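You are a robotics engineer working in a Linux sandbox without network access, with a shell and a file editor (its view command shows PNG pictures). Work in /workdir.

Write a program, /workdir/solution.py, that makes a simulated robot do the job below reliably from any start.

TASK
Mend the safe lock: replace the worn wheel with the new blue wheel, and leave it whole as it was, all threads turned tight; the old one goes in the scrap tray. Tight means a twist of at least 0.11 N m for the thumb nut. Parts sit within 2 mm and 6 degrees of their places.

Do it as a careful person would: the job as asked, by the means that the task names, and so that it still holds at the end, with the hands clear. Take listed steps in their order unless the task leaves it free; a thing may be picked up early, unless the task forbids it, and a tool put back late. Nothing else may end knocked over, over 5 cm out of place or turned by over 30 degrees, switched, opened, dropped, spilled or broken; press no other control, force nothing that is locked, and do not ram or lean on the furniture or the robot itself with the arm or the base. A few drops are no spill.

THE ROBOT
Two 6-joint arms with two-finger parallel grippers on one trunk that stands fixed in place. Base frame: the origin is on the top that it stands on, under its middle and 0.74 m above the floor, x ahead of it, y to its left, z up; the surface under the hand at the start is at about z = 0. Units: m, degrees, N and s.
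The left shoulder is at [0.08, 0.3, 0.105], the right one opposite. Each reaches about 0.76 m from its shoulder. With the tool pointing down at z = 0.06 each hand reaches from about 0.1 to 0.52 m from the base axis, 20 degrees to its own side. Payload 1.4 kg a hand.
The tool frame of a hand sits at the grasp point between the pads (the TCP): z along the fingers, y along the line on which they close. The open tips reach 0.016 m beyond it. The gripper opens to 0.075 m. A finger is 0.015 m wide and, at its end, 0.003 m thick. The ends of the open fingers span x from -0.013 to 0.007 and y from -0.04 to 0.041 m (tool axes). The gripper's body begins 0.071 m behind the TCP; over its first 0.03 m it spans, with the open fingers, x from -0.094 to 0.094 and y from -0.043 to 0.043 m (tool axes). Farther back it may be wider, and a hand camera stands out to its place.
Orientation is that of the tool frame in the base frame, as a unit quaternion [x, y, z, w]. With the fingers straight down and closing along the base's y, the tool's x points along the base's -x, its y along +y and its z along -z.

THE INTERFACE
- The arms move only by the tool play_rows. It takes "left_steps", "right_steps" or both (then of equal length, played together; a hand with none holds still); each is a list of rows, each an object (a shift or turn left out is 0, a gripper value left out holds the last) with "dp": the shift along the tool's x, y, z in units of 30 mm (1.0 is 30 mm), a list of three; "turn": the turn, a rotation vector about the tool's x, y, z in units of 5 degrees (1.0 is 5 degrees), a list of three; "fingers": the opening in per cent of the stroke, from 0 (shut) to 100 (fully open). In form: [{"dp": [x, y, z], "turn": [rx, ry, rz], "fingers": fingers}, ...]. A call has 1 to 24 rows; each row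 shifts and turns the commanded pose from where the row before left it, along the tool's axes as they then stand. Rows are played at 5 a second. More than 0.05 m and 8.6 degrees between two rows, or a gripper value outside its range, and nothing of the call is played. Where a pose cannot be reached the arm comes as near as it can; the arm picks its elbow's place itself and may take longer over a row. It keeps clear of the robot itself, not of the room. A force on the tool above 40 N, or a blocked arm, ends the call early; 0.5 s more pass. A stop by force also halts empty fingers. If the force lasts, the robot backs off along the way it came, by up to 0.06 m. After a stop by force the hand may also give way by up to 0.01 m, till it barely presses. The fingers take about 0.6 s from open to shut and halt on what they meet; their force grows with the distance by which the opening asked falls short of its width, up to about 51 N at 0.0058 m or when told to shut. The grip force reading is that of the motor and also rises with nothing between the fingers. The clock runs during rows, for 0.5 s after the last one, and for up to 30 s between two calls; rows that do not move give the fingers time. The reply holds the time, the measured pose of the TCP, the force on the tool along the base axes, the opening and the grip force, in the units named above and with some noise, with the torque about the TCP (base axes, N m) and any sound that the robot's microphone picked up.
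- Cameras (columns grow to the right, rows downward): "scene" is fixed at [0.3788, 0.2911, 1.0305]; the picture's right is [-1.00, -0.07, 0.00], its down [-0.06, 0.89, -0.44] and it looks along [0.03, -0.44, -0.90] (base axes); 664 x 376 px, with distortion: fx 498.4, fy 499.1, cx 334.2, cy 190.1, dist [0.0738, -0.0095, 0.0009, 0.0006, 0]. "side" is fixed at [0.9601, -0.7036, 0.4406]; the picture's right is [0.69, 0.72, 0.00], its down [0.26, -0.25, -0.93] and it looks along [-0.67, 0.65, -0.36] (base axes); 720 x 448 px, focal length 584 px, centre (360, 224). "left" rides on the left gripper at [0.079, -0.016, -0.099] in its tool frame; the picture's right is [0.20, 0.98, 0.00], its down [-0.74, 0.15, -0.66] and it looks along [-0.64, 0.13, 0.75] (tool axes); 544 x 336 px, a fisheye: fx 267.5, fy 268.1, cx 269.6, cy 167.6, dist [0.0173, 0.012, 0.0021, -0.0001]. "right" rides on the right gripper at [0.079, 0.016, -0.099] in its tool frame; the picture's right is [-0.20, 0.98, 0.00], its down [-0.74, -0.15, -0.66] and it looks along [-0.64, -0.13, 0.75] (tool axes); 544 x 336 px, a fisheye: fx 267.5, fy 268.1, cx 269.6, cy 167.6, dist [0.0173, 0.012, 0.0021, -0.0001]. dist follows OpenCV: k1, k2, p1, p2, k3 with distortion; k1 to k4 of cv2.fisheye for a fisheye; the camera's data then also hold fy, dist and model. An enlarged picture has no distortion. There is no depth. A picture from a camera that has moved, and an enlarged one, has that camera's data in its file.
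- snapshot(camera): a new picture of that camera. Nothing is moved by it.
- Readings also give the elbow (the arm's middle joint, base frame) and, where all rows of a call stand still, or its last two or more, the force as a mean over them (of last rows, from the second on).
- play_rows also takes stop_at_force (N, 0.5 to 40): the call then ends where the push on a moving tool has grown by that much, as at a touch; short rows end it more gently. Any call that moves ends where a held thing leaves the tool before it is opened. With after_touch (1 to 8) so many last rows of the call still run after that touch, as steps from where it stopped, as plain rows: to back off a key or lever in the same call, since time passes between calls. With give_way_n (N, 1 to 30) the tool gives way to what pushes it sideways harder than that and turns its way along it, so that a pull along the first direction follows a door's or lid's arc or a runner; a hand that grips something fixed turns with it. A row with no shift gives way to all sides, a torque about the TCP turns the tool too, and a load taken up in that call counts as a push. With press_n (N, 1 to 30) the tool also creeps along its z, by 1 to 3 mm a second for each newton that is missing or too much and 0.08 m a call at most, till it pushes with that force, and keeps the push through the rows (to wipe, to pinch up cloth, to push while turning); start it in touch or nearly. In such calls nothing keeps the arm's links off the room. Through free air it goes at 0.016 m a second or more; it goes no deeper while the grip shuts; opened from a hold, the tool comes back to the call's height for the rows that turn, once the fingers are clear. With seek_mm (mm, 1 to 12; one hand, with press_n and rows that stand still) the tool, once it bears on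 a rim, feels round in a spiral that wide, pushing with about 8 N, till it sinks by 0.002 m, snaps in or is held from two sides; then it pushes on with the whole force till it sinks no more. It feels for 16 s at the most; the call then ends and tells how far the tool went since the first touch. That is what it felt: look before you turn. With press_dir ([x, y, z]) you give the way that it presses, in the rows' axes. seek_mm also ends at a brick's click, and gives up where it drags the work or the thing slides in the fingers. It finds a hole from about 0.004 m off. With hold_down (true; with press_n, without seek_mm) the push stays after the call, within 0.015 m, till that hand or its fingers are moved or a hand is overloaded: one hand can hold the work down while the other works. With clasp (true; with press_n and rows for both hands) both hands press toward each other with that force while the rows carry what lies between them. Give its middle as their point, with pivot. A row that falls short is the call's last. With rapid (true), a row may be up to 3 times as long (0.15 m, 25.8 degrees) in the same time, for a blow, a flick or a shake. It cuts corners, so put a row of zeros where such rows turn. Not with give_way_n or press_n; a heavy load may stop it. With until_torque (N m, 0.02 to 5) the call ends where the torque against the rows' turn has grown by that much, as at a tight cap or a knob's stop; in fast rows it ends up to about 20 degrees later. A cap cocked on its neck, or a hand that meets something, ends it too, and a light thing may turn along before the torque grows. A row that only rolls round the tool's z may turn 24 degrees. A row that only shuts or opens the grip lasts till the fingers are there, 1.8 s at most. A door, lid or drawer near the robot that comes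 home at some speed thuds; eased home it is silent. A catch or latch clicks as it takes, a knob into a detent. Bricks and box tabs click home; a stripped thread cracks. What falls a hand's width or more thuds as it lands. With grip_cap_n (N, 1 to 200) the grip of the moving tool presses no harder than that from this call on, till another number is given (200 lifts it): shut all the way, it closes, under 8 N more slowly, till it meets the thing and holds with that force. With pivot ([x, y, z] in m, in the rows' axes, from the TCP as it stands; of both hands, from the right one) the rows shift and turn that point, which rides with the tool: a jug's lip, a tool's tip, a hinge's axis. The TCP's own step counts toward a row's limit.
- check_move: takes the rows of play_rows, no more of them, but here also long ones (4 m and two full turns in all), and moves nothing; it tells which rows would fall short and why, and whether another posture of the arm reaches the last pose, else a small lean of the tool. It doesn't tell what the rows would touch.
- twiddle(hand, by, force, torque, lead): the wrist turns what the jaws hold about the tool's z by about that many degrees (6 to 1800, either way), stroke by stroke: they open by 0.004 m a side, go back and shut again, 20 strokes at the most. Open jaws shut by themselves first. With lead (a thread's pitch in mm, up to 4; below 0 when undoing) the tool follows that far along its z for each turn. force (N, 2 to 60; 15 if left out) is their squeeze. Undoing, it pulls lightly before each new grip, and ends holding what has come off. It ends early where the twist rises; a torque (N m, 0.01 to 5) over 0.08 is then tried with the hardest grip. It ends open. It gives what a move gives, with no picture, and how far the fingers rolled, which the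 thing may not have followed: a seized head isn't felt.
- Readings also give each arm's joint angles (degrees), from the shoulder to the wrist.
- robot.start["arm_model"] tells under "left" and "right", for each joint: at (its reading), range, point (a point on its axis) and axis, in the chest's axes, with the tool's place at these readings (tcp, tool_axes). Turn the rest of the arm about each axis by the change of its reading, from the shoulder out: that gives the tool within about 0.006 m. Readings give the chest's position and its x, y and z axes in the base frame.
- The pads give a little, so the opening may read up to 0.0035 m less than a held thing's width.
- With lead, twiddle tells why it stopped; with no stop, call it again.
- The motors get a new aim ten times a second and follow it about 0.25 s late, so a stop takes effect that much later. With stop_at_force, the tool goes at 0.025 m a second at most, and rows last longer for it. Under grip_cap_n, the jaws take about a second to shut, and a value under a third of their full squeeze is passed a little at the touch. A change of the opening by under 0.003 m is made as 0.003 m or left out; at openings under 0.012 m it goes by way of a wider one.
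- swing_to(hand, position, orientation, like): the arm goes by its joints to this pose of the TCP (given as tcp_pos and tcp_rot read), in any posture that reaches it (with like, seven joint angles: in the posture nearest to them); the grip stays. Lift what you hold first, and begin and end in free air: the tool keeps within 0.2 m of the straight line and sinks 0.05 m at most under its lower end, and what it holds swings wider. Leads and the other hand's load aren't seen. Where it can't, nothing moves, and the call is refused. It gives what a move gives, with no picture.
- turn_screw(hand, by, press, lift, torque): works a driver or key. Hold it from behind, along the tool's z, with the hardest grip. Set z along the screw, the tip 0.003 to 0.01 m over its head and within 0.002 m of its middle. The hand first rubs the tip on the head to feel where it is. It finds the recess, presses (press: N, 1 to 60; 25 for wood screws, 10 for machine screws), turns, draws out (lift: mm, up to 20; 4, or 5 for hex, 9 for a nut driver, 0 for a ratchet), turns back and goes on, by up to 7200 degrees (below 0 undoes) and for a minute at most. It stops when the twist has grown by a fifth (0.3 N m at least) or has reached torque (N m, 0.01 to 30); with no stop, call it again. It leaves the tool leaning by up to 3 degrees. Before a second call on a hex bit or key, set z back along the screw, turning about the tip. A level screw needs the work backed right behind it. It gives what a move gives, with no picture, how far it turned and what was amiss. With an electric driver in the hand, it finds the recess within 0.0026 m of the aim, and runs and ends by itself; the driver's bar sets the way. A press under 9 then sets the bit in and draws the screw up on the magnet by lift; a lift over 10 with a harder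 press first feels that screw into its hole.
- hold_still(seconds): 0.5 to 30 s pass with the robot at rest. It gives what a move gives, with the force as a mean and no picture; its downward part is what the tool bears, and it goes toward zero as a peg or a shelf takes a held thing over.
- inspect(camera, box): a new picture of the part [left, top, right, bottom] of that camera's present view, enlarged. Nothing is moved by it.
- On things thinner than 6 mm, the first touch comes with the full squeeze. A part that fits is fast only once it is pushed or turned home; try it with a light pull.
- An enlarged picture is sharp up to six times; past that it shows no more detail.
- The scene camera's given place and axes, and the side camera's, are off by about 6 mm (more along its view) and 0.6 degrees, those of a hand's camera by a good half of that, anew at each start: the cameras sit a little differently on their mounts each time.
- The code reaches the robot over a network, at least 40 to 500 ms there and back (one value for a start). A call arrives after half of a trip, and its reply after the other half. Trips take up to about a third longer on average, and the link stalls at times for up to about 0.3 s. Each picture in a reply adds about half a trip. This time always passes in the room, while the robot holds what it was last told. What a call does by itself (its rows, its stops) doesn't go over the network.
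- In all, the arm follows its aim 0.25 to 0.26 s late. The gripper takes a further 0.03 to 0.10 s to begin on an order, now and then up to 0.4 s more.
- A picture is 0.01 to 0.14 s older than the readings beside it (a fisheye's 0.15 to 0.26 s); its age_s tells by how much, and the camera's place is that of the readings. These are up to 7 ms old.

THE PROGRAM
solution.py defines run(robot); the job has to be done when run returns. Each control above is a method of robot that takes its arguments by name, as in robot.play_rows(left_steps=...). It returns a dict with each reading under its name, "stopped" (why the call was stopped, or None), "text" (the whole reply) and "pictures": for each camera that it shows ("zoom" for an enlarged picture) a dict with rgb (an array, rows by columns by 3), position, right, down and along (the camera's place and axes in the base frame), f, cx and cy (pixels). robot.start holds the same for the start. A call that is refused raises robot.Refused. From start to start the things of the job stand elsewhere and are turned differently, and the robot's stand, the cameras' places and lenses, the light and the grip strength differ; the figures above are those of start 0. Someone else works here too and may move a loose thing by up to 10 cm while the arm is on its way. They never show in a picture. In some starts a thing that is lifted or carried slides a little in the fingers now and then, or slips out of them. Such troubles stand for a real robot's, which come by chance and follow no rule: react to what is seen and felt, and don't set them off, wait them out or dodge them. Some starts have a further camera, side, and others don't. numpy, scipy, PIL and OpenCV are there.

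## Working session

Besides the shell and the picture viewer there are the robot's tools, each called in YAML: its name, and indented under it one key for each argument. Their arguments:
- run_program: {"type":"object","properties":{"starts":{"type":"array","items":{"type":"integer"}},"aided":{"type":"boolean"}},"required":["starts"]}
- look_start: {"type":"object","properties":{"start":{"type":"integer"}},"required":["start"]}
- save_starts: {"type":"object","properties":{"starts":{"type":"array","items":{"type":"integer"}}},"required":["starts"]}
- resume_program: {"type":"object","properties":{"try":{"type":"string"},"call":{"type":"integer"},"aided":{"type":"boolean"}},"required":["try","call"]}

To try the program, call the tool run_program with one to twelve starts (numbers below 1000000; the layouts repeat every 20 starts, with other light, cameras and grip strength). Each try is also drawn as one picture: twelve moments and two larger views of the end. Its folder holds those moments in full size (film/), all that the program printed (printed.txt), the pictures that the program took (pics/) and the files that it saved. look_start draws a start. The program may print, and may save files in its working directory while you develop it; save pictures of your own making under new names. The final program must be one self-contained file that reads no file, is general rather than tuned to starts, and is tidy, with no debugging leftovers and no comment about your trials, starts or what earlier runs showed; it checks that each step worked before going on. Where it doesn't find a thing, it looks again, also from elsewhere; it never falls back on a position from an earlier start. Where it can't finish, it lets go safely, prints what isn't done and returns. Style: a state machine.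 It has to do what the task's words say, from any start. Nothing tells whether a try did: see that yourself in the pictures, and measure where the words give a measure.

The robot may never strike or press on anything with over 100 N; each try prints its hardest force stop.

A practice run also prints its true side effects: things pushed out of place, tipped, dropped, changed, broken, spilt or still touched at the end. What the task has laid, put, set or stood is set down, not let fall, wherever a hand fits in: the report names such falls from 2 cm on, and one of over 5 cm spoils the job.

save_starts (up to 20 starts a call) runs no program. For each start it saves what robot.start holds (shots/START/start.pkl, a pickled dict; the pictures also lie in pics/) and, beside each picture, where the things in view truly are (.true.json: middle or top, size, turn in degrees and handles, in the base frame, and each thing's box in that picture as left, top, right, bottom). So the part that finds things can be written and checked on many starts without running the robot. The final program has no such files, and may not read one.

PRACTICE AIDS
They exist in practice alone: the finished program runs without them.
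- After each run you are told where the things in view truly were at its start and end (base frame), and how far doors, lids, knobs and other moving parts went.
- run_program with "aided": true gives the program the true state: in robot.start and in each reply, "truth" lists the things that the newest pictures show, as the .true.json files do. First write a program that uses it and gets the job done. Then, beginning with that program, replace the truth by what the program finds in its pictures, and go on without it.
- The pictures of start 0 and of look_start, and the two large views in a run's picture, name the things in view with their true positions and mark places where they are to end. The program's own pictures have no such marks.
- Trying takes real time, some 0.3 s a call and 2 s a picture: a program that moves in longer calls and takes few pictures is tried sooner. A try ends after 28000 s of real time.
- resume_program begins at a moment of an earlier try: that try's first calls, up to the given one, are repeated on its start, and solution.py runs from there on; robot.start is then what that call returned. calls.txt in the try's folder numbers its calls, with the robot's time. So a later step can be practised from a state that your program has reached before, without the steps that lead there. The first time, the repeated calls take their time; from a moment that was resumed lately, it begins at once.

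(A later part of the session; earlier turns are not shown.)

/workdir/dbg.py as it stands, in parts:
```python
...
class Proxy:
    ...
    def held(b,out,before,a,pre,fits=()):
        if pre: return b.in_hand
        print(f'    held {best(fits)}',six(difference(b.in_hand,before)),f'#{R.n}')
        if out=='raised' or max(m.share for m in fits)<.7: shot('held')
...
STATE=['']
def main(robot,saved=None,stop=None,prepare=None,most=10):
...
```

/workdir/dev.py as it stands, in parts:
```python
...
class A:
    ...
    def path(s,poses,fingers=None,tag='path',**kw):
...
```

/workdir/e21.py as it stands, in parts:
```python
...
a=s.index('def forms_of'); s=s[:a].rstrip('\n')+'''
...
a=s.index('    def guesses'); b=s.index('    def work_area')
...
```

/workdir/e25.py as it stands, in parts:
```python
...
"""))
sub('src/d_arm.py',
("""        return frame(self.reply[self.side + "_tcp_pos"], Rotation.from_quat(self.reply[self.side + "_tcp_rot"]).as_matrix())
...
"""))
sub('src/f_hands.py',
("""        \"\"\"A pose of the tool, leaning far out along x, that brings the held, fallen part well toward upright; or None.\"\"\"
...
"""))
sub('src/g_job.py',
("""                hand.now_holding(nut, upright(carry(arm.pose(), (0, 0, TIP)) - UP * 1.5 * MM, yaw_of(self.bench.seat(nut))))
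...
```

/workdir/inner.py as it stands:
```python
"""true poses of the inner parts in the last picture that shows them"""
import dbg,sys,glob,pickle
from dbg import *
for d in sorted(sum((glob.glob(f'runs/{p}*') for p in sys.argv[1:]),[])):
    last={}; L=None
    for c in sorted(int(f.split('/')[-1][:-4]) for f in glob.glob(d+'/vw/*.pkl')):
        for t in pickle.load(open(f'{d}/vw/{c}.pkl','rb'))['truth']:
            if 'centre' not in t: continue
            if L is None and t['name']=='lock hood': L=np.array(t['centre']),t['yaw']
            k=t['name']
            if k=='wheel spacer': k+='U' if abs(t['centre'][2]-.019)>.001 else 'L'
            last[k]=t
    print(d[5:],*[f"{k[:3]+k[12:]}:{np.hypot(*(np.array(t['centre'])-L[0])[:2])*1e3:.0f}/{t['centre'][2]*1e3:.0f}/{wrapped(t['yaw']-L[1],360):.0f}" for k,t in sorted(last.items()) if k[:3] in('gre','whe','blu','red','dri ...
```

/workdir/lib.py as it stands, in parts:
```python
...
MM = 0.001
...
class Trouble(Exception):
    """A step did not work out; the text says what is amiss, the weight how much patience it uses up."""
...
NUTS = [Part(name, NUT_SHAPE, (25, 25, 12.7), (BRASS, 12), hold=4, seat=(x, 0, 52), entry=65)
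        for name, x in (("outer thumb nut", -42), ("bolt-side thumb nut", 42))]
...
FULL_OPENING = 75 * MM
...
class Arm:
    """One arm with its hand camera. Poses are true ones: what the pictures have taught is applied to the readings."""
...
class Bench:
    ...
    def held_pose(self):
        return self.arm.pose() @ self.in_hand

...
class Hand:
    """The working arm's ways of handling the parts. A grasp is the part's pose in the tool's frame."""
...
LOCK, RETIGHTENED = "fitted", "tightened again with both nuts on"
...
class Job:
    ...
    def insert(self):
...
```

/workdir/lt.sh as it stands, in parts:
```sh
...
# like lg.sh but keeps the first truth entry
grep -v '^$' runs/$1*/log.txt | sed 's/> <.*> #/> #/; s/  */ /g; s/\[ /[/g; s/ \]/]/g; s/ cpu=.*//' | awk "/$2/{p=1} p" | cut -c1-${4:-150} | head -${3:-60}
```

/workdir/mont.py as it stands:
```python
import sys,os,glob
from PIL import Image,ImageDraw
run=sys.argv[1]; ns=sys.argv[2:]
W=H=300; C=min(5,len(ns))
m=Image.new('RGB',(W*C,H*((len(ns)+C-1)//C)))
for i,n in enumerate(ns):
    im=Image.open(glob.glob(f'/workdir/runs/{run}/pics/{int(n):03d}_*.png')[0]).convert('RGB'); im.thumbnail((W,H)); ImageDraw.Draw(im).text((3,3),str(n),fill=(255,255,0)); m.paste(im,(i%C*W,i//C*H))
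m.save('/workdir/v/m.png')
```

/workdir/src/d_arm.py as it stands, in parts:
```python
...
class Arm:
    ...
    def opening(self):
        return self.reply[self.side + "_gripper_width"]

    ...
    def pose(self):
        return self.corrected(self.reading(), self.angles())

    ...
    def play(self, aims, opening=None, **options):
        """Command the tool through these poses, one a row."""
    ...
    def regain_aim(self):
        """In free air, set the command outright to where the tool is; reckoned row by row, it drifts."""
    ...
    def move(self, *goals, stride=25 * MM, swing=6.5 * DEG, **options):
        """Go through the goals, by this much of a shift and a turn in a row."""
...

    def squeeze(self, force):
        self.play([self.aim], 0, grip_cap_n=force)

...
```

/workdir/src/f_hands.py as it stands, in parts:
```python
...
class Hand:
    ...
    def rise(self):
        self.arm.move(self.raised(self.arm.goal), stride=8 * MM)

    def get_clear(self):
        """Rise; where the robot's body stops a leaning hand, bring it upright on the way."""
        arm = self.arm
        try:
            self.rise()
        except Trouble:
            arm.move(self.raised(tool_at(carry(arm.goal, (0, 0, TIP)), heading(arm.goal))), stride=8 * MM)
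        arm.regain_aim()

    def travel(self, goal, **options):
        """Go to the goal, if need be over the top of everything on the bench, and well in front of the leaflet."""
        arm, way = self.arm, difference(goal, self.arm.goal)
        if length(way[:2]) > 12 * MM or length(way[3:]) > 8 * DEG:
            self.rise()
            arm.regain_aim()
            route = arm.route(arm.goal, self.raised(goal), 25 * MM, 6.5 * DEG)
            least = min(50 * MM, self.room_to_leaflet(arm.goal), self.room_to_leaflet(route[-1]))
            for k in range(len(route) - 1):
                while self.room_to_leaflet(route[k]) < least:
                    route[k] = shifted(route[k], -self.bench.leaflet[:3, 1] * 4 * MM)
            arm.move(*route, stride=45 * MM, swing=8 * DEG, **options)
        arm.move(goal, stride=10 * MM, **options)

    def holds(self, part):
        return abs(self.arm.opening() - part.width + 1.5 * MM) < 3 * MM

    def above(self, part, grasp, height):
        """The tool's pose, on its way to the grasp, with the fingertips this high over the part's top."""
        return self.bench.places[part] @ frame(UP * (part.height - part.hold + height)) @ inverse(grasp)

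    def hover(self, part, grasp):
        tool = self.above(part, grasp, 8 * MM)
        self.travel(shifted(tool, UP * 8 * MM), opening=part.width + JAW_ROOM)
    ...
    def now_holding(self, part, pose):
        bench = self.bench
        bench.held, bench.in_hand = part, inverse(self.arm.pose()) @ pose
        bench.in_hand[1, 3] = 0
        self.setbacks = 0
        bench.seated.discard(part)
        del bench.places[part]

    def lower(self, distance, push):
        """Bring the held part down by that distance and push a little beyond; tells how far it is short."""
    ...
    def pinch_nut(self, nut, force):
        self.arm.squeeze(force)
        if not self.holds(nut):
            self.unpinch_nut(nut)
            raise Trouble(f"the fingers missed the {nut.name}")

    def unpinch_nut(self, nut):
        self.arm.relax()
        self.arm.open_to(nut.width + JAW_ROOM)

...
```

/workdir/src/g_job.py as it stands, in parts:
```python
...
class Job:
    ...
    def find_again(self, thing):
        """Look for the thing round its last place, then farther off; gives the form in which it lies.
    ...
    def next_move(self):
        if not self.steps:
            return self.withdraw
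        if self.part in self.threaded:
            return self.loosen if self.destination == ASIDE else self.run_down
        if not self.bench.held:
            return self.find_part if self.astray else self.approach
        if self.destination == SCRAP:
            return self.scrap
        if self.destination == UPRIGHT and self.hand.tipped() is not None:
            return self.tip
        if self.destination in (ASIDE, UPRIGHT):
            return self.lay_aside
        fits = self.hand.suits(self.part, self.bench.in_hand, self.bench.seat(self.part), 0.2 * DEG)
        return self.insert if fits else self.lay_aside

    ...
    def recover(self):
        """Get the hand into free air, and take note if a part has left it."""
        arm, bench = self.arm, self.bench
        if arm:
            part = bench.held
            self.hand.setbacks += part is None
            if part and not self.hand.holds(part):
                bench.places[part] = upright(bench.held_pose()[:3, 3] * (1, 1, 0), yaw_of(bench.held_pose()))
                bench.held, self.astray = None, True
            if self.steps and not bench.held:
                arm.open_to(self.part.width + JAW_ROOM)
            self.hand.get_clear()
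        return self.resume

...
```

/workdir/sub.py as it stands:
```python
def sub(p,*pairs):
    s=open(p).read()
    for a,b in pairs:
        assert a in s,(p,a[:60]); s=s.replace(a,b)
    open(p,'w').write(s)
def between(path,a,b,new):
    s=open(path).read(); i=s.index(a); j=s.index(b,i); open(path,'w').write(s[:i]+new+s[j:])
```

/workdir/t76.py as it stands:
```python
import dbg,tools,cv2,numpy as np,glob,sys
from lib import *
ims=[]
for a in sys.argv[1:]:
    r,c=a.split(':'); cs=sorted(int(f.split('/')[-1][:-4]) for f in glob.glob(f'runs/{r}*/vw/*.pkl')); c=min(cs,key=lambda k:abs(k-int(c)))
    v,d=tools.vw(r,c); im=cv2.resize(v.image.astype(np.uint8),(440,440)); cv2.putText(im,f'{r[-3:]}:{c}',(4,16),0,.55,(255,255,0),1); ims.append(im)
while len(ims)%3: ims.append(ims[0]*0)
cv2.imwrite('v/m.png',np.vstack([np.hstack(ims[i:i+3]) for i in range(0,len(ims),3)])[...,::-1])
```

```bash
cd /workdir; cat > e26.py <<'EOF'
from sub import sub
sub('src/f_hands.py',
("""            self.rise()
            arm.regain_aim()
            route =""","""            self.rise()
            arm.regain_aim()
            self.check_hold()
            route ="""),
("""        arm.move(goal, stride=10 * MM, **options)

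    def holds(self, part):
        return abs(self.arm.opening() - part.width + 1.5 * MM) < 3 * MM
""","""        arm.move(goal, stride=10 * MM, **options)
        self.check_hold()

    def holds(self, part):
        return abs(self.arm.opening() - part.width + 1.5 * MM) < 3 * MM

    def check_hold(self):
        part = self.bench.held
        if part and self.arm.opening() < part.width / 2:
            raise Trouble(f"the {part.name} has left the fingers")
"""),
("""        arm = self.arm
        level = arm.pose()[2, 3] - distance
""","""        arm = self.arm
        self.check_hold()
        level = arm.pose()[2, 3] - distance
"""),
("""        if not self.holds(nut):
            self.unpinch_nut(nut)
""","""        if not self.holds(nut):
            self.bench.seated.discard(nut)
            self.unpinch_nut(nut)
"""))
sub('src/g_job.py',
("""        if self.part in self.threaded:
            return self.loosen""","""        if self.part in self.threaded - self.bench.seated:
            return self.find_part
        if self.part in self.threaded:
            return self.loosen"""),
("""        bench.seated.discard(part)
        form = self.find_again(part)
""","""        bench.seated.discard(part)
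        self.threaded.discard(part)
        form = self.find_again(part)
"""),
("""            self.hand.setbacks += part is None
            if part and not self.hand.holds(part):
""","""            self.hand.setbacks += part is None
            if part:
                arm.shut()
            if part and not self.hand.holds(part):
"""))
sub('src/d_arm.py',
("""    def squeeze(self, force):
""","""    def shut(self):
        \"\"\"Give the fingers time to close on whatever is between them, in the grip that was last set.\"\"\"
        self.play([self.aim] * 3, 0)

    def squeeze(self, force):
"""))
EOF
python3 e26.py; ./build.sh; cat exp70.py; cat dr.py
```

```text
"""stress test: drops parts on purpose at random rows"""
import dbg,lib,numpy as np,os,zlib
from lib import *
def go(robot,p=0.4,cap=6,saved=None):
    rng=np.random.default_rng(zlib.crc32(os.path.basename(os.getcwd()).encode())); J=[]; trig=[None]; done=[0]
    play0=Arm.play; hold0=Hand.now_holding
    def now_holding(h,part,pose):
        hold0(h,part,pose); trig[0]=int(rng.integers(5,30)) if rng.random()<p and done[0]<cap else None
    def play(a,aims,opening=None,**o):
        b=J[0].bench
        if b.held and trig[0] is not None and opening is None and dbg.STATE[0] in('pick','loosen','lay_aside','insert','scrap'):
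            if len(aims)>trig[0]:
                k=trig[0]; trig[0]=None; done[0]+=1; rows=[]
                for i,aim in enumerate(aims[:min(k+2,24)]):
                    rows.append(row_between(a.aim,aim)); a.aim=aim
                    if i>=min(k,22): rows[-1]['fingers']=min(100,(b.held.width+6*MM)/FULL_OPENING*100)
                a.reply=a.robot.play_rows(**{a.side+'_steps':rows}); z=b.held_pose()[:3,3]/MM
                a.reply=a.robot.hold_still(seconds=0.5)
                if z[2]>60: a.reply=a.robot.play_rows(**{a.side+'_steps':[{'fingers':0}]})
                a.lose_aim(); print('DROP',b.held.name,dbg.STATE[0],z)
                raise Trouble('injected drop')
            trig[0]-=len(aims)
        return play0(a,aims,opening,**o)
    Arm.play,Hand.now_holding=play,now_holding
    import io,contextlib
    with contextlib.redirect_stdout(io.StringIO()): job=dbg.main(robot,saved=saved,prepare=lambda job,R:J.append(job),most=20)
    print('left',len(job.steps),'drops',done[0])
"""compact story of drops and troubles per run"""
import sys,glob,re,collections
for f in sorted(glob.glob(f'runs/{sys.argv[1]}*/log.txt')):
    T=open(f).read(); c=collections.Counter(re.sub(r'\d+','N',t)[:48] for t in re.findall(r'TROUBLE: (.*) \(call',T) if 'injected' not in t and 'elsewhere than exp' not in t and 'anew' not in t)
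    print(f[5:-8],'OK' if 'is mended' in T else 'FAIL','drops',T.count('DROP '),'slips',T.count('held thing left'),'TB' if 'Traceback' in T else '',dict(c))
```

```bash
cd /workdir; cat > exp71.py <<'EOF'
"""stress test: silent drops (no stop is reported), and false misses at nuts"""
import dbg,lib,numpy as np,os,zlib
from lib import *
def go(robot,p=0.3,cap=4,blind=False,false_miss=0.0):
    rng=np.random.default_rng(zlib.crc32(os.path.basename(os.getcwd()).encode())); J=[]; trig=[None]; done=[0]; off=[False]
    play0=Arm.play; hold0=Hand.now_holding; check0=Hand.check_hold; pinch0=Hand.pinch_nut; holds0=Hand.holds
    def now_holding(h,part,pose):
        hold0(h,part,pose); off[0]=False
        if blind: trig[0]=12 if part in NUTS and J[0].destination==LOCK and done[0]<1 else None
        else: trig[0]=int(rng.integers(5,30)) if rng.random()<p and done[0]<cap else None
    def play(a,aims,opening=None,**o):
        b=J[0].bench
        if b.held and trig[0] is not None and opening is None and dbg.STATE[0] in('pick','loosen','lay_aside','insert','scrap'):
            trig[0]-=len(aims)
            if trig[0]<0 and b.held_pose()[2,3]>0.06:
                trig[0]=None; done[0]+=1; off[0]=blind
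                print('DROP',b.held.name,dbg.STATE[0],b.held_pose()[:3,3]/MM)
                a.robot.play_rows(**{a.side+'_steps':[{'fingers':min(100,(b.held.width+6*MM)/FULL_OPENING*100)},{}]})
                a.robot.play_rows(**{a.side+'_steps':[{'fingers':0}]})
        return play0(a,aims,opening,**o)
    def check(h):
        if not off[0]: check0(h)
    def pinch(h,nut,force):
        if rng.random()<false_miss:
            print('FALSEMISS'); Hand.holds=lambda *a: False
        try: pinch0(h,nut,force)
        finally: Hand.holds=holds0
    Arm.play,Hand.now_holding,Hand.check_hold,Hand.pinch_nut=play,now_holding,check,pinch
    import io,contextlib
    with contextlib.redirect_stdout(io.StringIO()): job=dbg.main(robot,prepare=lambda job,R:J.append(job),most=20)
    print('left',len(job.steps),'drops',done[0])
EOF
cat > solution.py <<'EOF'
import sys,os; sys.path.insert(0,'/workdir')
import dbg,exp71
def run(robot):
    s=int(os.getcwd().split('start')[-1])
    if s==301: dbg.main(robot,most=20)
    elif s==281: exp71.go(robot,blind=True,false_miss=0.06)
    elif s==286: exp71.go(robot,blind=True,false_miss=0.06)
    else: exp71.go(robot,0.35,4,false_miss=0.03)
EOF
```

```text
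(no output)
```

run_program:
  starts: [301,281,286,295]
  aided: true

```text
start 301: the program crashed; ended at 0 s after 0 calls; force stops 0; side effects: none; picture: runs/065_start301/film.png
truly, at the start (base frame, m): blue wheel middle [0.25, 0.3, 0.016], turned -90.0 degrees; lock hood middle [0.3, 0.08, 0.03], turned -90.0 degrees; thumb nut middle [0.3, 0.122, 0.058], turned -90.0 degrees; thumb nut middle [0.3, 0.038, 0.058], turned -90.0 degrees; scrap top [0.27, -0.22, 0.004], turned -90.0 degrees; scrap tray middle [0.27, -0.22, 0.015], turned -90.0 degrees; leaflet middle [0.554, -0.043, 0.133], turned -80.0 degrees; relocker box middle [0.66, -0.42, 0.035], turned -90.0 degrees; dial ring box middle [0.66, 0.56, 0.055], turned -89.0 degrees
truly, at the end (base frame, m): blue wheel middle [0.25, 0.3, 0.016], turned -90.0 degrees; lock hood middle [0.3, 0.08, 0.03], turned -90.0 degrees; thumb nut middle [0.3, 0.122, 0.058], turned -90.0 degrees; thumb nut middle [0.3, 0.038, 0.058], turned -90.0 degrees; scrap top [0.27, -0.22, 0.004], turned -90.0 degrees; scrap tray middle [0.27, -0.22, 0.015], turned -90.0 degrees; leaflet middle [0.554, -0.043, 0.133], turned -80.0 degrees; relocker box middle [0.66, -0.42, 0.035], turned -90.0 degrees; dial ring box middle [0.66, 0.56, 0.055], turned -89.0 degrees
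Traceback (most recent call last):
  File "solution.py", line 2, in <module>
    import dbg,exp71
  File "/workdir/dbg.py", line 9, in <module>
    import tools
  File "/workdir/tools.py", line 3, in <module>
    from mont import mont
  File "/workdir/mont.py", line 3, in <module>
    run=sys.argv[1]; ns=sys.argv[2:]
        ~~~~~~~~^^^
IndexError: list index out of range

start 281: the program crashed; ended at 0 s after 0 calls; force stops 0; side effects: none; picture: runs/065_start281/film.png
truly, at the start (base frame, m): blue wheel middle [0.25, 0.3, 0.016], turned -90.0 degrees; lock hood middle [0.3, 0.08, 0.03], turned -90.0 degrees; thumb nut middle [0.3, 0.122, 0.058], turned -90.0 degrees; thumb nut middle [0.3, 0.038, 0.058], turned -90.0 degrees; scrap top [0.27, -0.22, 0.004], turned -90.0 degrees; scrap tray middle [0.27, -0.22, 0.015], turned -90.0 degrees; leaflet middle [0.554, -0.043, 0.133], turned -80.0 degrees; relocker box middle [0.66, -0.42, 0.035], turned -90.0 degrees; dial ring box middle [0.66, 0.56, 0.055], turned -89.0 degrees
truly, at the end (base frame, m): blue wheel middle [0.25, 0.3, 0.016], turned -90.0 degrees; lock hood middle [0.3, 0.08, 0.03], turned -90.0 degrees; thumb nut middle [0.3, 0.122, 0.058], turned -90.0 degrees; thumb nut middle [0.3, 0.038, 0.058], turned -90.0 degrees; scrap top [0.27, -0.22, 0.004], turned -90.0 degrees; scrap tray middle [0.27, -0.22, 0.015], turned -90.0 degrees; leaflet middle [0.554, -0.043, 0.133], turned -80.0 degrees; relocker box middle [0.66, -0.42, 0.035], turned -90.0 degrees; dial ring box middle [0.66, 0.56, 0.055], turned -89.0 degrees
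Traceback (most recent call last):
  File "solution.py", line 2, in <module>
    import dbg,exp71
  File "/workdir/dbg.py", line 9, in <module>
    import tools
  File "/workdir/tools.py", line 3, in <module>
    from mont import mont
  File "/workdir/mont.py", line 3, in <module>
    run=sys.argv[1]; ns=sys.argv[2:]
        ~~~~~~~~^^^
IndexError: list index out of range

start 286: the program crashed; ended at 0 s after 0 calls; force stops 0; side effects: none; picture: runs/065_start286/film.png
truly, at the start (base frame, m): blue wheel middle [0.1, -0.05, 0.016], turned 0.0 degrees; lock hood middle [0.32, 0.0, 0.03], turned 0.0 degrees; thumb nut middle [0.278, 0.0, 0.058], turned 0.0 degrees; thumb nut middle [0.362, 0.0, 0.058], turned 0.0 degrees; scrap top [0.62, -0.03, 0.004], turned 0.0 degrees; leaflet middle [0.432, 0.203, 0.133], turned 14.0 degrees; scrap tray middle [0.62, -0.03, 0.015], turned 0.0 degrees
truly, at the end (base frame, m): blue wheel middle [0.1, -0.05, 0.016], turned 0.0 degrees; lock hood middle [0.32, 0.0, 0.03], turned 0.0 degrees; thumb nut middle [0.278, 0.0, 0.058], turned 0.0 degrees; thumb nut middle [0.362, 0.0, 0.058], turned 0.0 degrees; scrap top [0.62, -0.03, 0.004], turned 0.0 degrees; leaflet middle [0.432, 0.203, 0.133], turned 14.0 degrees; scrap tray middle [0.62, -0.03, 0.015], turned 0.0 degrees
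Traceback (most recent call last):
  File "solution.py", line 2, in <module>
    import dbg,exp71
  File "/workdir/dbg.py", line 9, in <module>
    import tools
  File "/workdir/tools.py", line 3, in <module>
    from mont import mont
  File "/workdir/mont.py", line 3, in <module>
    run=sys.argv[1]; ns=sys.argv[2:]
        ~~~~~~~~^^^
IndexError: list index out of range

start 295: the program crashed; ended at 0 s after 0 calls; force stops 0; side effects: none; picture: runs/065_start295/film.png
truly, at the start (base frame, m): blue wheel middle [0.53, 0.389, 0.016], turned -135.0 degrees; lock hood middle [0.41, 0.198, 0.03], turned -135.0 degrees; thumb nut middle [0.44, 0.228, 0.058], turned -135.0 degrees; thumb nut middle [0.38, 0.168, 0.058], turned -135.0 degrees; scrap top [0.177, 0.007, 0.004], turned -135.0 degrees; relocker box middle [0.311, -0.41, 0.035], turned -135.0 degrees; leaflet middle [0.626, 0.041, 0.133], turned -155.0 degrees; scrap tray middle [0.177, 0.007, 0.015], turned -135.0 degrees
truly, at the end (base frame, m): blue wheel middle [0.53, 0.389, 0.016], turned -135.0 degrees; lock hood middle [0.41, 0.198, 0.03], turned -135.0 degrees; thumb nut middle [0.44, 0.228, 0.058], turned -135.0 degrees; thumb nut middle [0.38, 0.168, 0.058], turned -135.0 degrees; scrap top [0.177, 0.007, 0.004], turned -135.0 degrees; relocker box middle [0.311, -0.41, 0.035], turned -135.0 degrees; leaflet middle [0.626, 0.041, 0.133], turned -155.0 degrees; scrap tray middle [0.177, 0.007, 0.015], turned -135.0 degrees
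Traceback (most recent call last):
  File "solution.py", line 2, in <module>
    import dbg,exp71
  File "/workdir/dbg.py", line 9, in <module>
    import tools
  File "/workdir/tools.py", line 3, in <module>
    from mont import mont
  File "/workdir/mont.py", line 3, in <module>
    run=sys.argv[1]; ns=sys.argv[2:]
        ~~~~~~~~^^^
IndexError: list index out of range
```

```bash
cd /workdir; mv mont.py pm.py; grep -h "mont(" *.py | head -8; ls __pycache__ | grep mont
```

```text
mont(ims[1:7],3)
mont([draw(v,(Shape(Fix(p,w)),nudged(np.eye(4),M[k]))) for k,v,w in data[:3]+data[6:9]],3,scale=.7)
    mont(ims,2)
print(len(ims)); mont([i for _,i in sorted(ims,key=lambda x:-x[0])[:3]],3)
mont(ims,2)
mont(ims[:6],2)
mont.cpython-313.pyc
```

```bash
cd /workdir; grep -n "mont" tools.py t76.py | head; cat > mont.py <<'EOF'
import numpy as np, cv2
def mont(ims,cols=3,scale=1.0,path='/workdir/v/m.png',size=420):
    s=int(size*scale); cells=[]
    for im in ims:
        im=np.asarray(im).astype(np.uint8); k=s/max(im.shape[:2]); im=cv2.resize(im,None,fx=k,fy=k,interpolation=cv2.INTER_AREA)
        c=np.zeros((s,s,3),np.uint8); c[:im.shape[0],:im.shape[1]]=im[:s,:s]; cells.append(c)
    cells+=[np.zeros((s,s,3),np.uint8)]*(-len(cells)%cols)
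    cv2.imwrite(path,np.vstack([np.hstack(cells[i:i+cols]) for i in range(0,len(cells),cols)])[...,::-1])
EOF
python3 -c "import dbg,exp71; print('ok')"
```

```text
tools.py:3:from mont import mont
ok
```

run_program:
  starts: [301,281,286,295]
  aided: true

```text
start 301: the program ran to its end; ended at 1800 s after 1010 calls; force stops 0; side effects: none; picture: runs/066_start301/film.png
truly, at the start (base frame, m): blue wheel middle [0.25, 0.3, 0.016], turned -90.0 degrees; lock hood middle [0.3, 0.08, 0.03], turned -90.0 degrees; thumb nut middle [0.3, 0.122, 0.058], turned -90.0 degrees; thumb nut middle [0.3, 0.038, 0.058], turned -90.0 degrees; scrap top [0.27, -0.22, 0.004], turned -90.0 degrees; scrap tray middle [0.27, -0.22, 0.015], turned -90.0 degrees; leaflet middle [0.554, -0.043, 0.133], turned -80.0 degrees; relocker box middle [0.66, -0.42, 0.035], turned -90.0 degrees; dial ring box middle [0.66, 0.56, 0.055], turned -89.0 degrees
truly, at the end (base frame, m): blue wheel middle [0.3, 0.08, 0.025], turned -90.0 degrees; lock hood middle [0.299, 0.08, 0.03], turned -90.0 degrees; thumb nut middle [0.3, 0.122, 0.058], turned -41.0 degrees; thumb nut middle [0.3, 0.038, 0.058], turned -52.0 degrees; worn wheel middle [0.263, -0.202, 0.008], turned -67.0 degrees; scrap top [0.27, -0.22, 0.004], turned -90.0 degrees; scrap tray middle [0.27, -0.22, 0.015], turned -90.0 degrees; leaflet middle [0.554, -0.043, 0.133], turned -80.0 degrees; relocker box middle [0.66, -0.42, 0.035], turned -90.0 degrees
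TROUBLE: the arm ended 7 mm from its aim: stopped in row 1 (left hand): the held thing left the tool; the commanded pose is now th
END t 1799.6 calls 1009

start 281: the program ran to its end; ended at 1789 s after 1293 calls; force stops 0; side effects: none; picture: runs/066_start281/film.png
truly, at the start (base frame, m): blue wheel middle [0.25, 0.3, 0.016], turned -90.0 degrees; lock hood middle [0.3, 0.08, 0.03], turned -90.0 degrees; thumb nut middle [0.3, 0.122, 0.058], turned -90.0 degrees; thumb nut middle [0.3, 0.038, 0.058], turned -90.0 degrees; scrap top [0.27, -0.22, 0.004], turned -90.0 degrees; scrap tray middle [0.27, -0.22, 0.015], turned -90.0 degrees; leaflet middle [0.554, -0.043, 0.133], turned -80.0 degrees; relocker box middle [0.66, -0.42, 0.035], turned -90.0 degrees; dial ring box middle [0.66, 0.56, 0.055], turned -89.0 degrees
truly, at the end (base frame, m): blue wheel middle [0.3, 0.08, 0.025], turned -90.0 degrees; lock hood middle [0.3, 0.081, 0.03], turned -90.0 degrees; thumb nut middle [0.3, 0.122, 0.058], turned 127.0 degrees; thumb nut middle [0.3, 0.038, 0.058], turned -37.0 degrees; worn wheel middle [0.265, -0.206, 0.008], turned -68.0 degrees; scrap top [0.27, -0.22, 0.004], turned -90.0 degrees; scrap tray middle [0.27, -0.22, 0.015], turned -90.0 degrees; leaflet middle [0.554, -0.043, 0.133], turned -80.0 degrees; relocker box middle [0.66, -0.42, 0.035], turned -90.0 degrees
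left 0 drops 1

start 286: the program ran to its end; ended at 1717 s after 1227 calls; force stops 0; side effects: none; picture: runs/066_start286/film.png
truly, at the start (base frame, m): blue wheel middle [0.1, -0.05, 0.016], turned 0.0 degrees; lock hood middle [0.32, 0.0, 0.03], turned 0.0 degrees; thumb nut middle [0.278, 0.0, 0.058], turned 0.0 degrees; thumb nut middle [0.362, 0.0, 0.058], turned 0.0 degrees; scrap top [0.62, -0.03, 0.004], turned 0.0 degrees; leaflet middle [0.432, 0.203, 0.133], turned 14.0 degrees; scrap tray middle [0.62, -0.03, 0.015], turned 0.0 degrees
truly, at the end (base frame, m): blue wheel middle [0.32, 0.0, 0.025], turned 0.0 degrees; lock hood middle [0.321, 0.0, 0.03], turned 0.0 degrees; thumb nut middle [0.278, 0.0, 0.058], turned -44.0 degrees; thumb nut middle [0.362, 0.0, 0.058], turned 52.0 degrees; worn wheel middle [0.606, -0.039, 0.008], turned 25.0 degrees; scrap top [0.62, -0.03, 0.004], turned 0.0 degrees; leaflet middle [0.432, 0.203, 0.133], turned 14.0 degrees; scrap tray middle [0.62, -0.03, 0.015], turned 0.0 degrees
left 0 drops 1

start 295: the program ran to its end; ended at 2115 s after 1176 calls; force stops 0; side effects: none; picture: runs/066_start295/film.png
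truly, at the start (base frame, m): blue wheel middle [0.53, 0.389, 0.016], turned -135.0 degrees; lock hood middle [0.41, 0.198, 0.03], turned -135.0 degrees; thumb nut middle [0.44, 0.228, 0.058], turned -135.0 degrees; thumb nut middle [0.38, 0.168, 0.058], turned -135.0 degrees; scrap top [0.177, 0.007, 0.004], turned -135.0 degrees; relocker box middle [0.311, -0.41, 0.035], turned -135.0 degrees; leaflet middle [0.626, 0.041, 0.133], turned -155.0 degrees; scrap tray middle [0.177, 0.007, 0.015], turned -135.0 degrees
truly, at the end (base frame, m): blue wheel middle [0.41, 0.198, 0.025], turned -135.0 degrees; lock hood middle [0.41, 0.198, 0.03], turned -135.0 degrees; thumb nut middle [0.44, 0.228, 0.058], turned -84.0 degrees; thumb nut middle [0.38, 0.168, 0.058], turned -81.0 degrees; worn wheel middle [0.168, 0.024, 0.008], turned 111.0 degrees; scrap top [0.177, 0.007, 0.004], turned -135.0 degrees; relocker box middle [0.311, -0.41, 0.035], turned -135.0 degrees; scrap tray middle [0.177, 0.007, 0.015], turned -135.0 degrees; leaflet middle [0.626, 0.041, 0.133], turned -155.0 degrees
left 0 drops 3
```

```bash
cd /workdir; python3 dr.py 066; python3 inner.py 066; for s in 281 286 295 301; do echo "== $s"; grep -E "DROP|FALSEMISS|TROUBLE" runs/066_start$s/log.txt | sed 's/.*\(DROP\|FALSEMISS\|TROUBLE\)/\1/' | cut -c1-100 | head -24; done
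```

```text
066_start281 OK drops 1 slips 4  {'the arm ended N mm from its aim: stopped in row ': 4, 'the fingers missed the outer thumb nut': 1, 'the arm ended N mm from its aim: it could not fo': 4, 'the fingers cannot get at the thumb nut on its r': 1, 'the fingers missed the bolt-side thumb nut': 1}
066_start286 OK drops 1 slips 0  {'the fingers missed the bolt-side thumb nut': 3, 'the fingers missed the outer thumb nut': 1}
066_start295 OK drops 3 slips 0  {'the outer thumb nut has left the fingers': 1, 'the drive cam has left the fingers': 1, 'the blue wheel has left the fingers': 1}
066_start301 OK drops 0 slips 1  {'the arm ended N mm from its aim: stopped in row ': 1}
066_start281 blu:0/25/0 dri:0/44/0 gre:0/14/0 loc:1/30/0 red:0/37/0 wheL:0/19/0 wheU:0/31/0
066_start286 blu:0/25/0 dri:0/44/0 gre:0/14/0 loc:1/30/0 red:0/37/0 wheL:0/19/0 wheU:0/31/-3
066_start295 blu:0/25/0 dri:0/44/0 gre:0/14/0 loc:0/30/0 red:0/37/1 wheL:0/19/0 wheU:0/31/-1
066_start301 blu:0/25/0 dri:0/44/0 gre:0/14/0 loc:1/30/0 red:0/37/0 wheL:0/19/0 wheU:0/31/0
== 281
TROUBLE: the arm ended 6 mm from its aim: stopped in row 6 (left hand): the held thing left the tool
TROUBLE: the drive cam lay elsewhere than expected (call 327)
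TROUBLE: the arm ended 48 mm from its aim: stopped in row 6 (left hand): the held thing left the too
TROUBLE: the outer thumb nut lay elsewhere than expected (call 637)
DROP outer thumb nut insert [206.5 146.   80.8]
TROUBLE: the fingers missed the outer thumb nut (call 683)
TROUBLE: the thumb nut on its head lay elsewhere than expected (call 689)
TROUBLE: the thumb nut on its head has to be taken anew (call 721)
TROUBLE: the thumb nut on its rim lay elsewhere than expected (call 764)
TROUBLE: the arm ended 45 mm from its aim: stopped in row 5 (left hand): the held thing left the too
TROUBLE: the thumb nut on its rim lay elsewhere than expected (call 790)
TROUBLE: the arm ended 22 mm from its aim: it could not follow (call 798)
TROUBLE: the arm ended 15 mm from its aim: it could not follow (call 808)
TROUBLE: the arm ended 16 mm from its aim: it could not follow (call 818)
TROUBLE: the thumb nut on its rim lay elsewhere than expected (call 833)
TROUBLE: the fingers cannot get at the thumb nut on its rim (call 836)
TROUBLE: the thumb nut on its rim lay elsewhere than expected (call 851)
TROUBLE: the arm ended 16 mm from its aim: it could not follow (call 864)
TROUBLE: the outer thumb nut lay elsewhere than expected (call 905)
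TROUBLE: the arm ended 15 mm from its aim: stopped in row 13 (left hand): the held thing left the to
FALSEMISS
TROUBLE: the fingers missed the bolt-side thumb nut (call 1139)
TROUBLE: the bolt-side thumb nut lay elsewhere than expected (call 1145)
== 286
FALSEMISS
TROUBLE: the fingers missed the bolt-side thumb nut (call 222)
TROUBLE: the bolt-side thumb nut lay elsewhere than expected (call 228)
FALSEMISS
TROUBLE: the fingers missed the bolt-side thumb nut (call 242)
TROUBLE: the bolt-side thumb nut lay elsewhere than expected (call 248)
TROUBLE: the spacer lay elsewhere than expected (call 514)
DROP outer thumb nut insert [ 264.6 -104.4   81.1]
TROUBLE: the fingers missed the outer thumb nut (call 710)
TROUBLE: the thumb nut on its head lay elsewhere than expected (call 716)
TROUBLE: the thumb nut on its head has to be taken anew (call 753)
TROUBLE: the thumb nut on its rim lay elsewhere than expected (call 800)
TROUBLE: the outer thumb nut lay elsewhere than expected (call 836)
FALSEMISS
TROUBLE: the fingers missed the bolt-side thumb nut (call 1075)
TROUBLE: the bolt-side thumb nut lay elsewhere than expected (call 1081)
== 295
DROP outer thumb nut lay_aside [347.2 264.2  80.5]
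TROUBLE: the outer thumb nut has left the fingers (call 155)
TROUBLE: the outer thumb nut lay elsewhere than expected (call 162)
DROP drive cam lay_aside [406.  202.   78.9]
TROUBLE: the drive cam has left the fingers (call 360)
TROUBLE: the drive cam lay elsewhere than expected (call 367)
DROP blue wheel insert [530.4 394.3  77. ]
TROUBLE: the blue wheel has left the fingers (call 502)
TROUBLE: the blue wheel lay elsewhere than expected (call 627)
TROUBLE: the hood lay elsewhere than expected (call 783)
== 301
TROUBLE: the arm ended 7 mm from its aim: stopped in row 1 (left hand): the held thing left the tool
```

```bash
cd /workdir; awk '/call=790/,/call=905/' runs/066_start281/log.txt | grep -v "False" | cut -c1-170 | head -50; echo; awk '/call=502/,/call=627/' runs/066_start295/log.txt | cut -c1-150 | (head -14; echo ...; tail -5)
```

```text
[recover thumb nut on its rim] t=1062 call=790 cpu=64
[approach thumb nut on its rim] t=1067 call=793 cpu=64
    see its  rim Arm True 0.78/130x8  [  95.2 -133.1    6.8] y-136.6 t0 d [ 0.9  0.1 -1.1] <thumb  [ 107. -141.   13.] y134.0 t90> <thumb  [187.  80.   7.] y-4.0 t0> #796
[pick thumb nut on its rim] t=1068 call=796 cpu=64
   ! 798 {'left hand out of reach, approached as far as the arm can': 'row 4 (row 4: the arm would meet the other arm; short by 0.012 m and 1.0 degrees)'}
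TROUBLE: the arm ended 22 mm from its aim: it could not follow (call 798)
[recover thumb nut on its rim] t=1070 call=798 cpu=64
[approach thumb nut on its rim] t=1072 call=801 cpu=64
    see its  rim Arm True 0.79/131x8  [  95.2 -133.5    9.2] y-137.0 t0 d [ 0.  -0.5  2.4] <thumb  [ 107. -141.   13.] y134.0 t90> <thumb  [187.  80.   7.] y-4.0 t0> #805
[pick thumb nut on its rim] t=1073 call=805 cpu=65
   ! 808 {'left hand out of reach, approached as far as the arm can': 'row 3 (row 3: the arm would meet the other arm; short by 0.007 m and 1.0 degrees)'}
TROUBLE: the arm ended 15 mm from its aim: it could not follow (call 808)
[recover thumb nut on its rim] t=1075 call=808 cpu=65
[approach thumb nut on its rim] t=1078 call=811 cpu=65
    see its  rim Arm True 0.78/130x8  [  94.8 -133.8    9.3] y-136.6 t0 d [-0.4 -0.2  0.1] <thumb  [ 107. -141.   13.] y134.0 t90> <thumb  [187.  80.   7.] y-4.0 t0> #815
[pick thumb nut on its rim] t=1079 call=815 cpu=65
   ! 818 {'left hand out of reach, approached as far as the arm can': 'row 3 (row 3: the arm would meet the other arm; short by 0.007 m and 1.0 degrees)'}
TROUBLE: the arm ended 16 mm from its aim: it could not follow (call 818)
[recover thumb nut on its rim] t=1081 call=818 cpu=65
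[approach thumb nut on its rim] t=1084 call=821 cpu=65
[find_part thumb nut on its rim] t=1084 call=821 cpu=65
    see its  rim Sce True 0.66/86x4  [  21.8 -248.7    1.5] y178.9 t0 d [-0.1 -2.1  0. ] <thumb  [ 107. -141.   13.] y134.0 t90> <thumb  [187.  80.   7.] y-4.0 t0> #833
TROUBLE: the thumb nut on its rim lay elsewhere than expected (call 833)
[recover thumb nut on its rim] t=1097 call=833 cpu=73
[approach thumb nut on its rim] t=1103 call=836 cpu=73
TROUBLE: the fingers cannot get at the thumb nut on its rim (call 836)
[recover thumb nut on its rim] t=1103 call=836 cpu=74
[find_part thumb nut on its rim] t=1107 call=839 cpu=74
    see its  rim Sce True 0.99/141x4  [  98.7 -128.8    1. ] y-138.0 t0 d [ 0.2 -0.1 -0. ] <thumb  [ 107. -141.   13.] y134.0 t90> <thumb  [187.  80.   7.] y-4.0 t0> #851
TROUBLE: the thumb nut on its rim lay elsewhere than expected (call 851)
[recover thumb nut on its rim] t=1118 call=851 cpu=85
[approach thumb nut on its rim] t=1124 call=854 cpu=85
    see its  rim Arm True 0.84/141x8  [  94.2 -133.5    6.5] y-137.0 t0 d [-4.5 -4.8  5.6] <thumb  [ 107. -141.   13.] y134.0 t90> <thumb  [187.  80.   7.] y-4.0 t0> #861
[pick thumb nut on its rim] t=1132 call=861 cpu=85
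   ! 864 {'left hand out of reach, approached as far as the arm can': 'row 4 (row 4: the arm would meet the other arm; short by 0.012 m and 1.0 degrees)'}
TROUBLE: the arm ended 16 mm from its aim: it could not follow (call 864)
[recover thumb nut on its rim] t=1134 call=864 cpu=85
[approach thumb nut on its rim] t=1137 call=867 cpu=85
    see its  rim Arm True 0.81/134x8  [  96.7 -134.7   10.3] y-136.7 t0 d [ 2.6 -1.1  3.8] <thumb  [ 107. -141.   13.] y134.0 t90> <thumb  [187.  80.   7.] y-4.0 t0> #871
[pick thumb nut on its rim] t=1138 call=871 cpu=86
    see its  rim Arm True 0.74/132x8  [  94.7 -133.3    7. ] y-136.6 t0 d [-2.   1.4 -3.3] <thumb  [ 107. -141.   13.] y134.0 t90> <thumb  [187.  80.   7.] y-4.0 t0> #876
    grip 56.7 23.8 tips [  95.  -133.    13.7] h -136 tilt 6 F [0.5, 0.1, -0.2]
    held 0.85/110  [-0.4  0.2 -0.1 -0.   0.2 -0.1] #885
[tip thumb nut on its rim] t=1155 call=885 cpu=86
    lower [6.4 5. ] short 3.6 at [169.1 -19.1   7.1] F [-1.5, 0.9, 4.3]
[find_part thumb nut on its rim] t=1176 call=902 cpu=87
    see outer thu Arm True 0.89/122x8  [165.6  -2.9   2.6] y-71.3 t0 d [ 0.1  0.  -0.1] <thumb  [174. -13.   7.] y175.0 t0> <thumb  [187.  80.   7.] y-4.0 t0> #905
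TROUBLE: the outer thumb nut lay elsewhere than expected (call 905)
[recover outer thumb nut] t=1177 call=905 cpu=92

[recover blue wheel] t=759 call=502 cpu=31
[find_part blue wheel] t=763 call=506 cpu=31
    see its  rim Arm False 0.26/19  [382.5 195.   10.3] <blue w [531. 390.  16.] y-138.0 t0> #540
    see blue whee Arm False 1.00/58x4  [402.  209.5  28.9] <blue w [531. 390.  16.] y-138.0 t0> #602
    see blue whee Arm True 1.00/87x4 n-84.0 [406.3 201.3  10.1] y144.3 t0 d [  0.6   6.5 -23.6] <blue w [531. 390.  16.] y-138.0 t0> #609
    see its  rim Arm False 0.38/18  [384.1 193.3   8. ] <blue w [531. 390.  16.] y-138.0 t0> #617
    see blue whee Arm True 0.98/162 n-4.5 [529.  396.3   9.9] y-139.5 t0 d [-1.9 -0.8  1.2] <blue w [531. 390.  16.] y-138.0 t0> #627
TROUBLE: the blue wheel lay elsewhere than expected (call 627)
[recover blue wheel] t=1243 call=627 cpu=378
...
```

```bash
cd /workdir; cat old/wrapper.py; cat > solution.py <<'EOF'
import sys; sys.path.insert(0,'/workdir')
import dbg
def run(robot):
    dbg.main(robot,most=20)
EOF
mkdir -p old/src_e26; cp src/*.py old/src_e26/; df -h /workdir | tail -1
```

```text
import sys; sys.path.insert(0,'/workdir'); import dbg
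def run(robot): dbg.main(robot)
/dev/vda        252G   16G   66G  20% /
```

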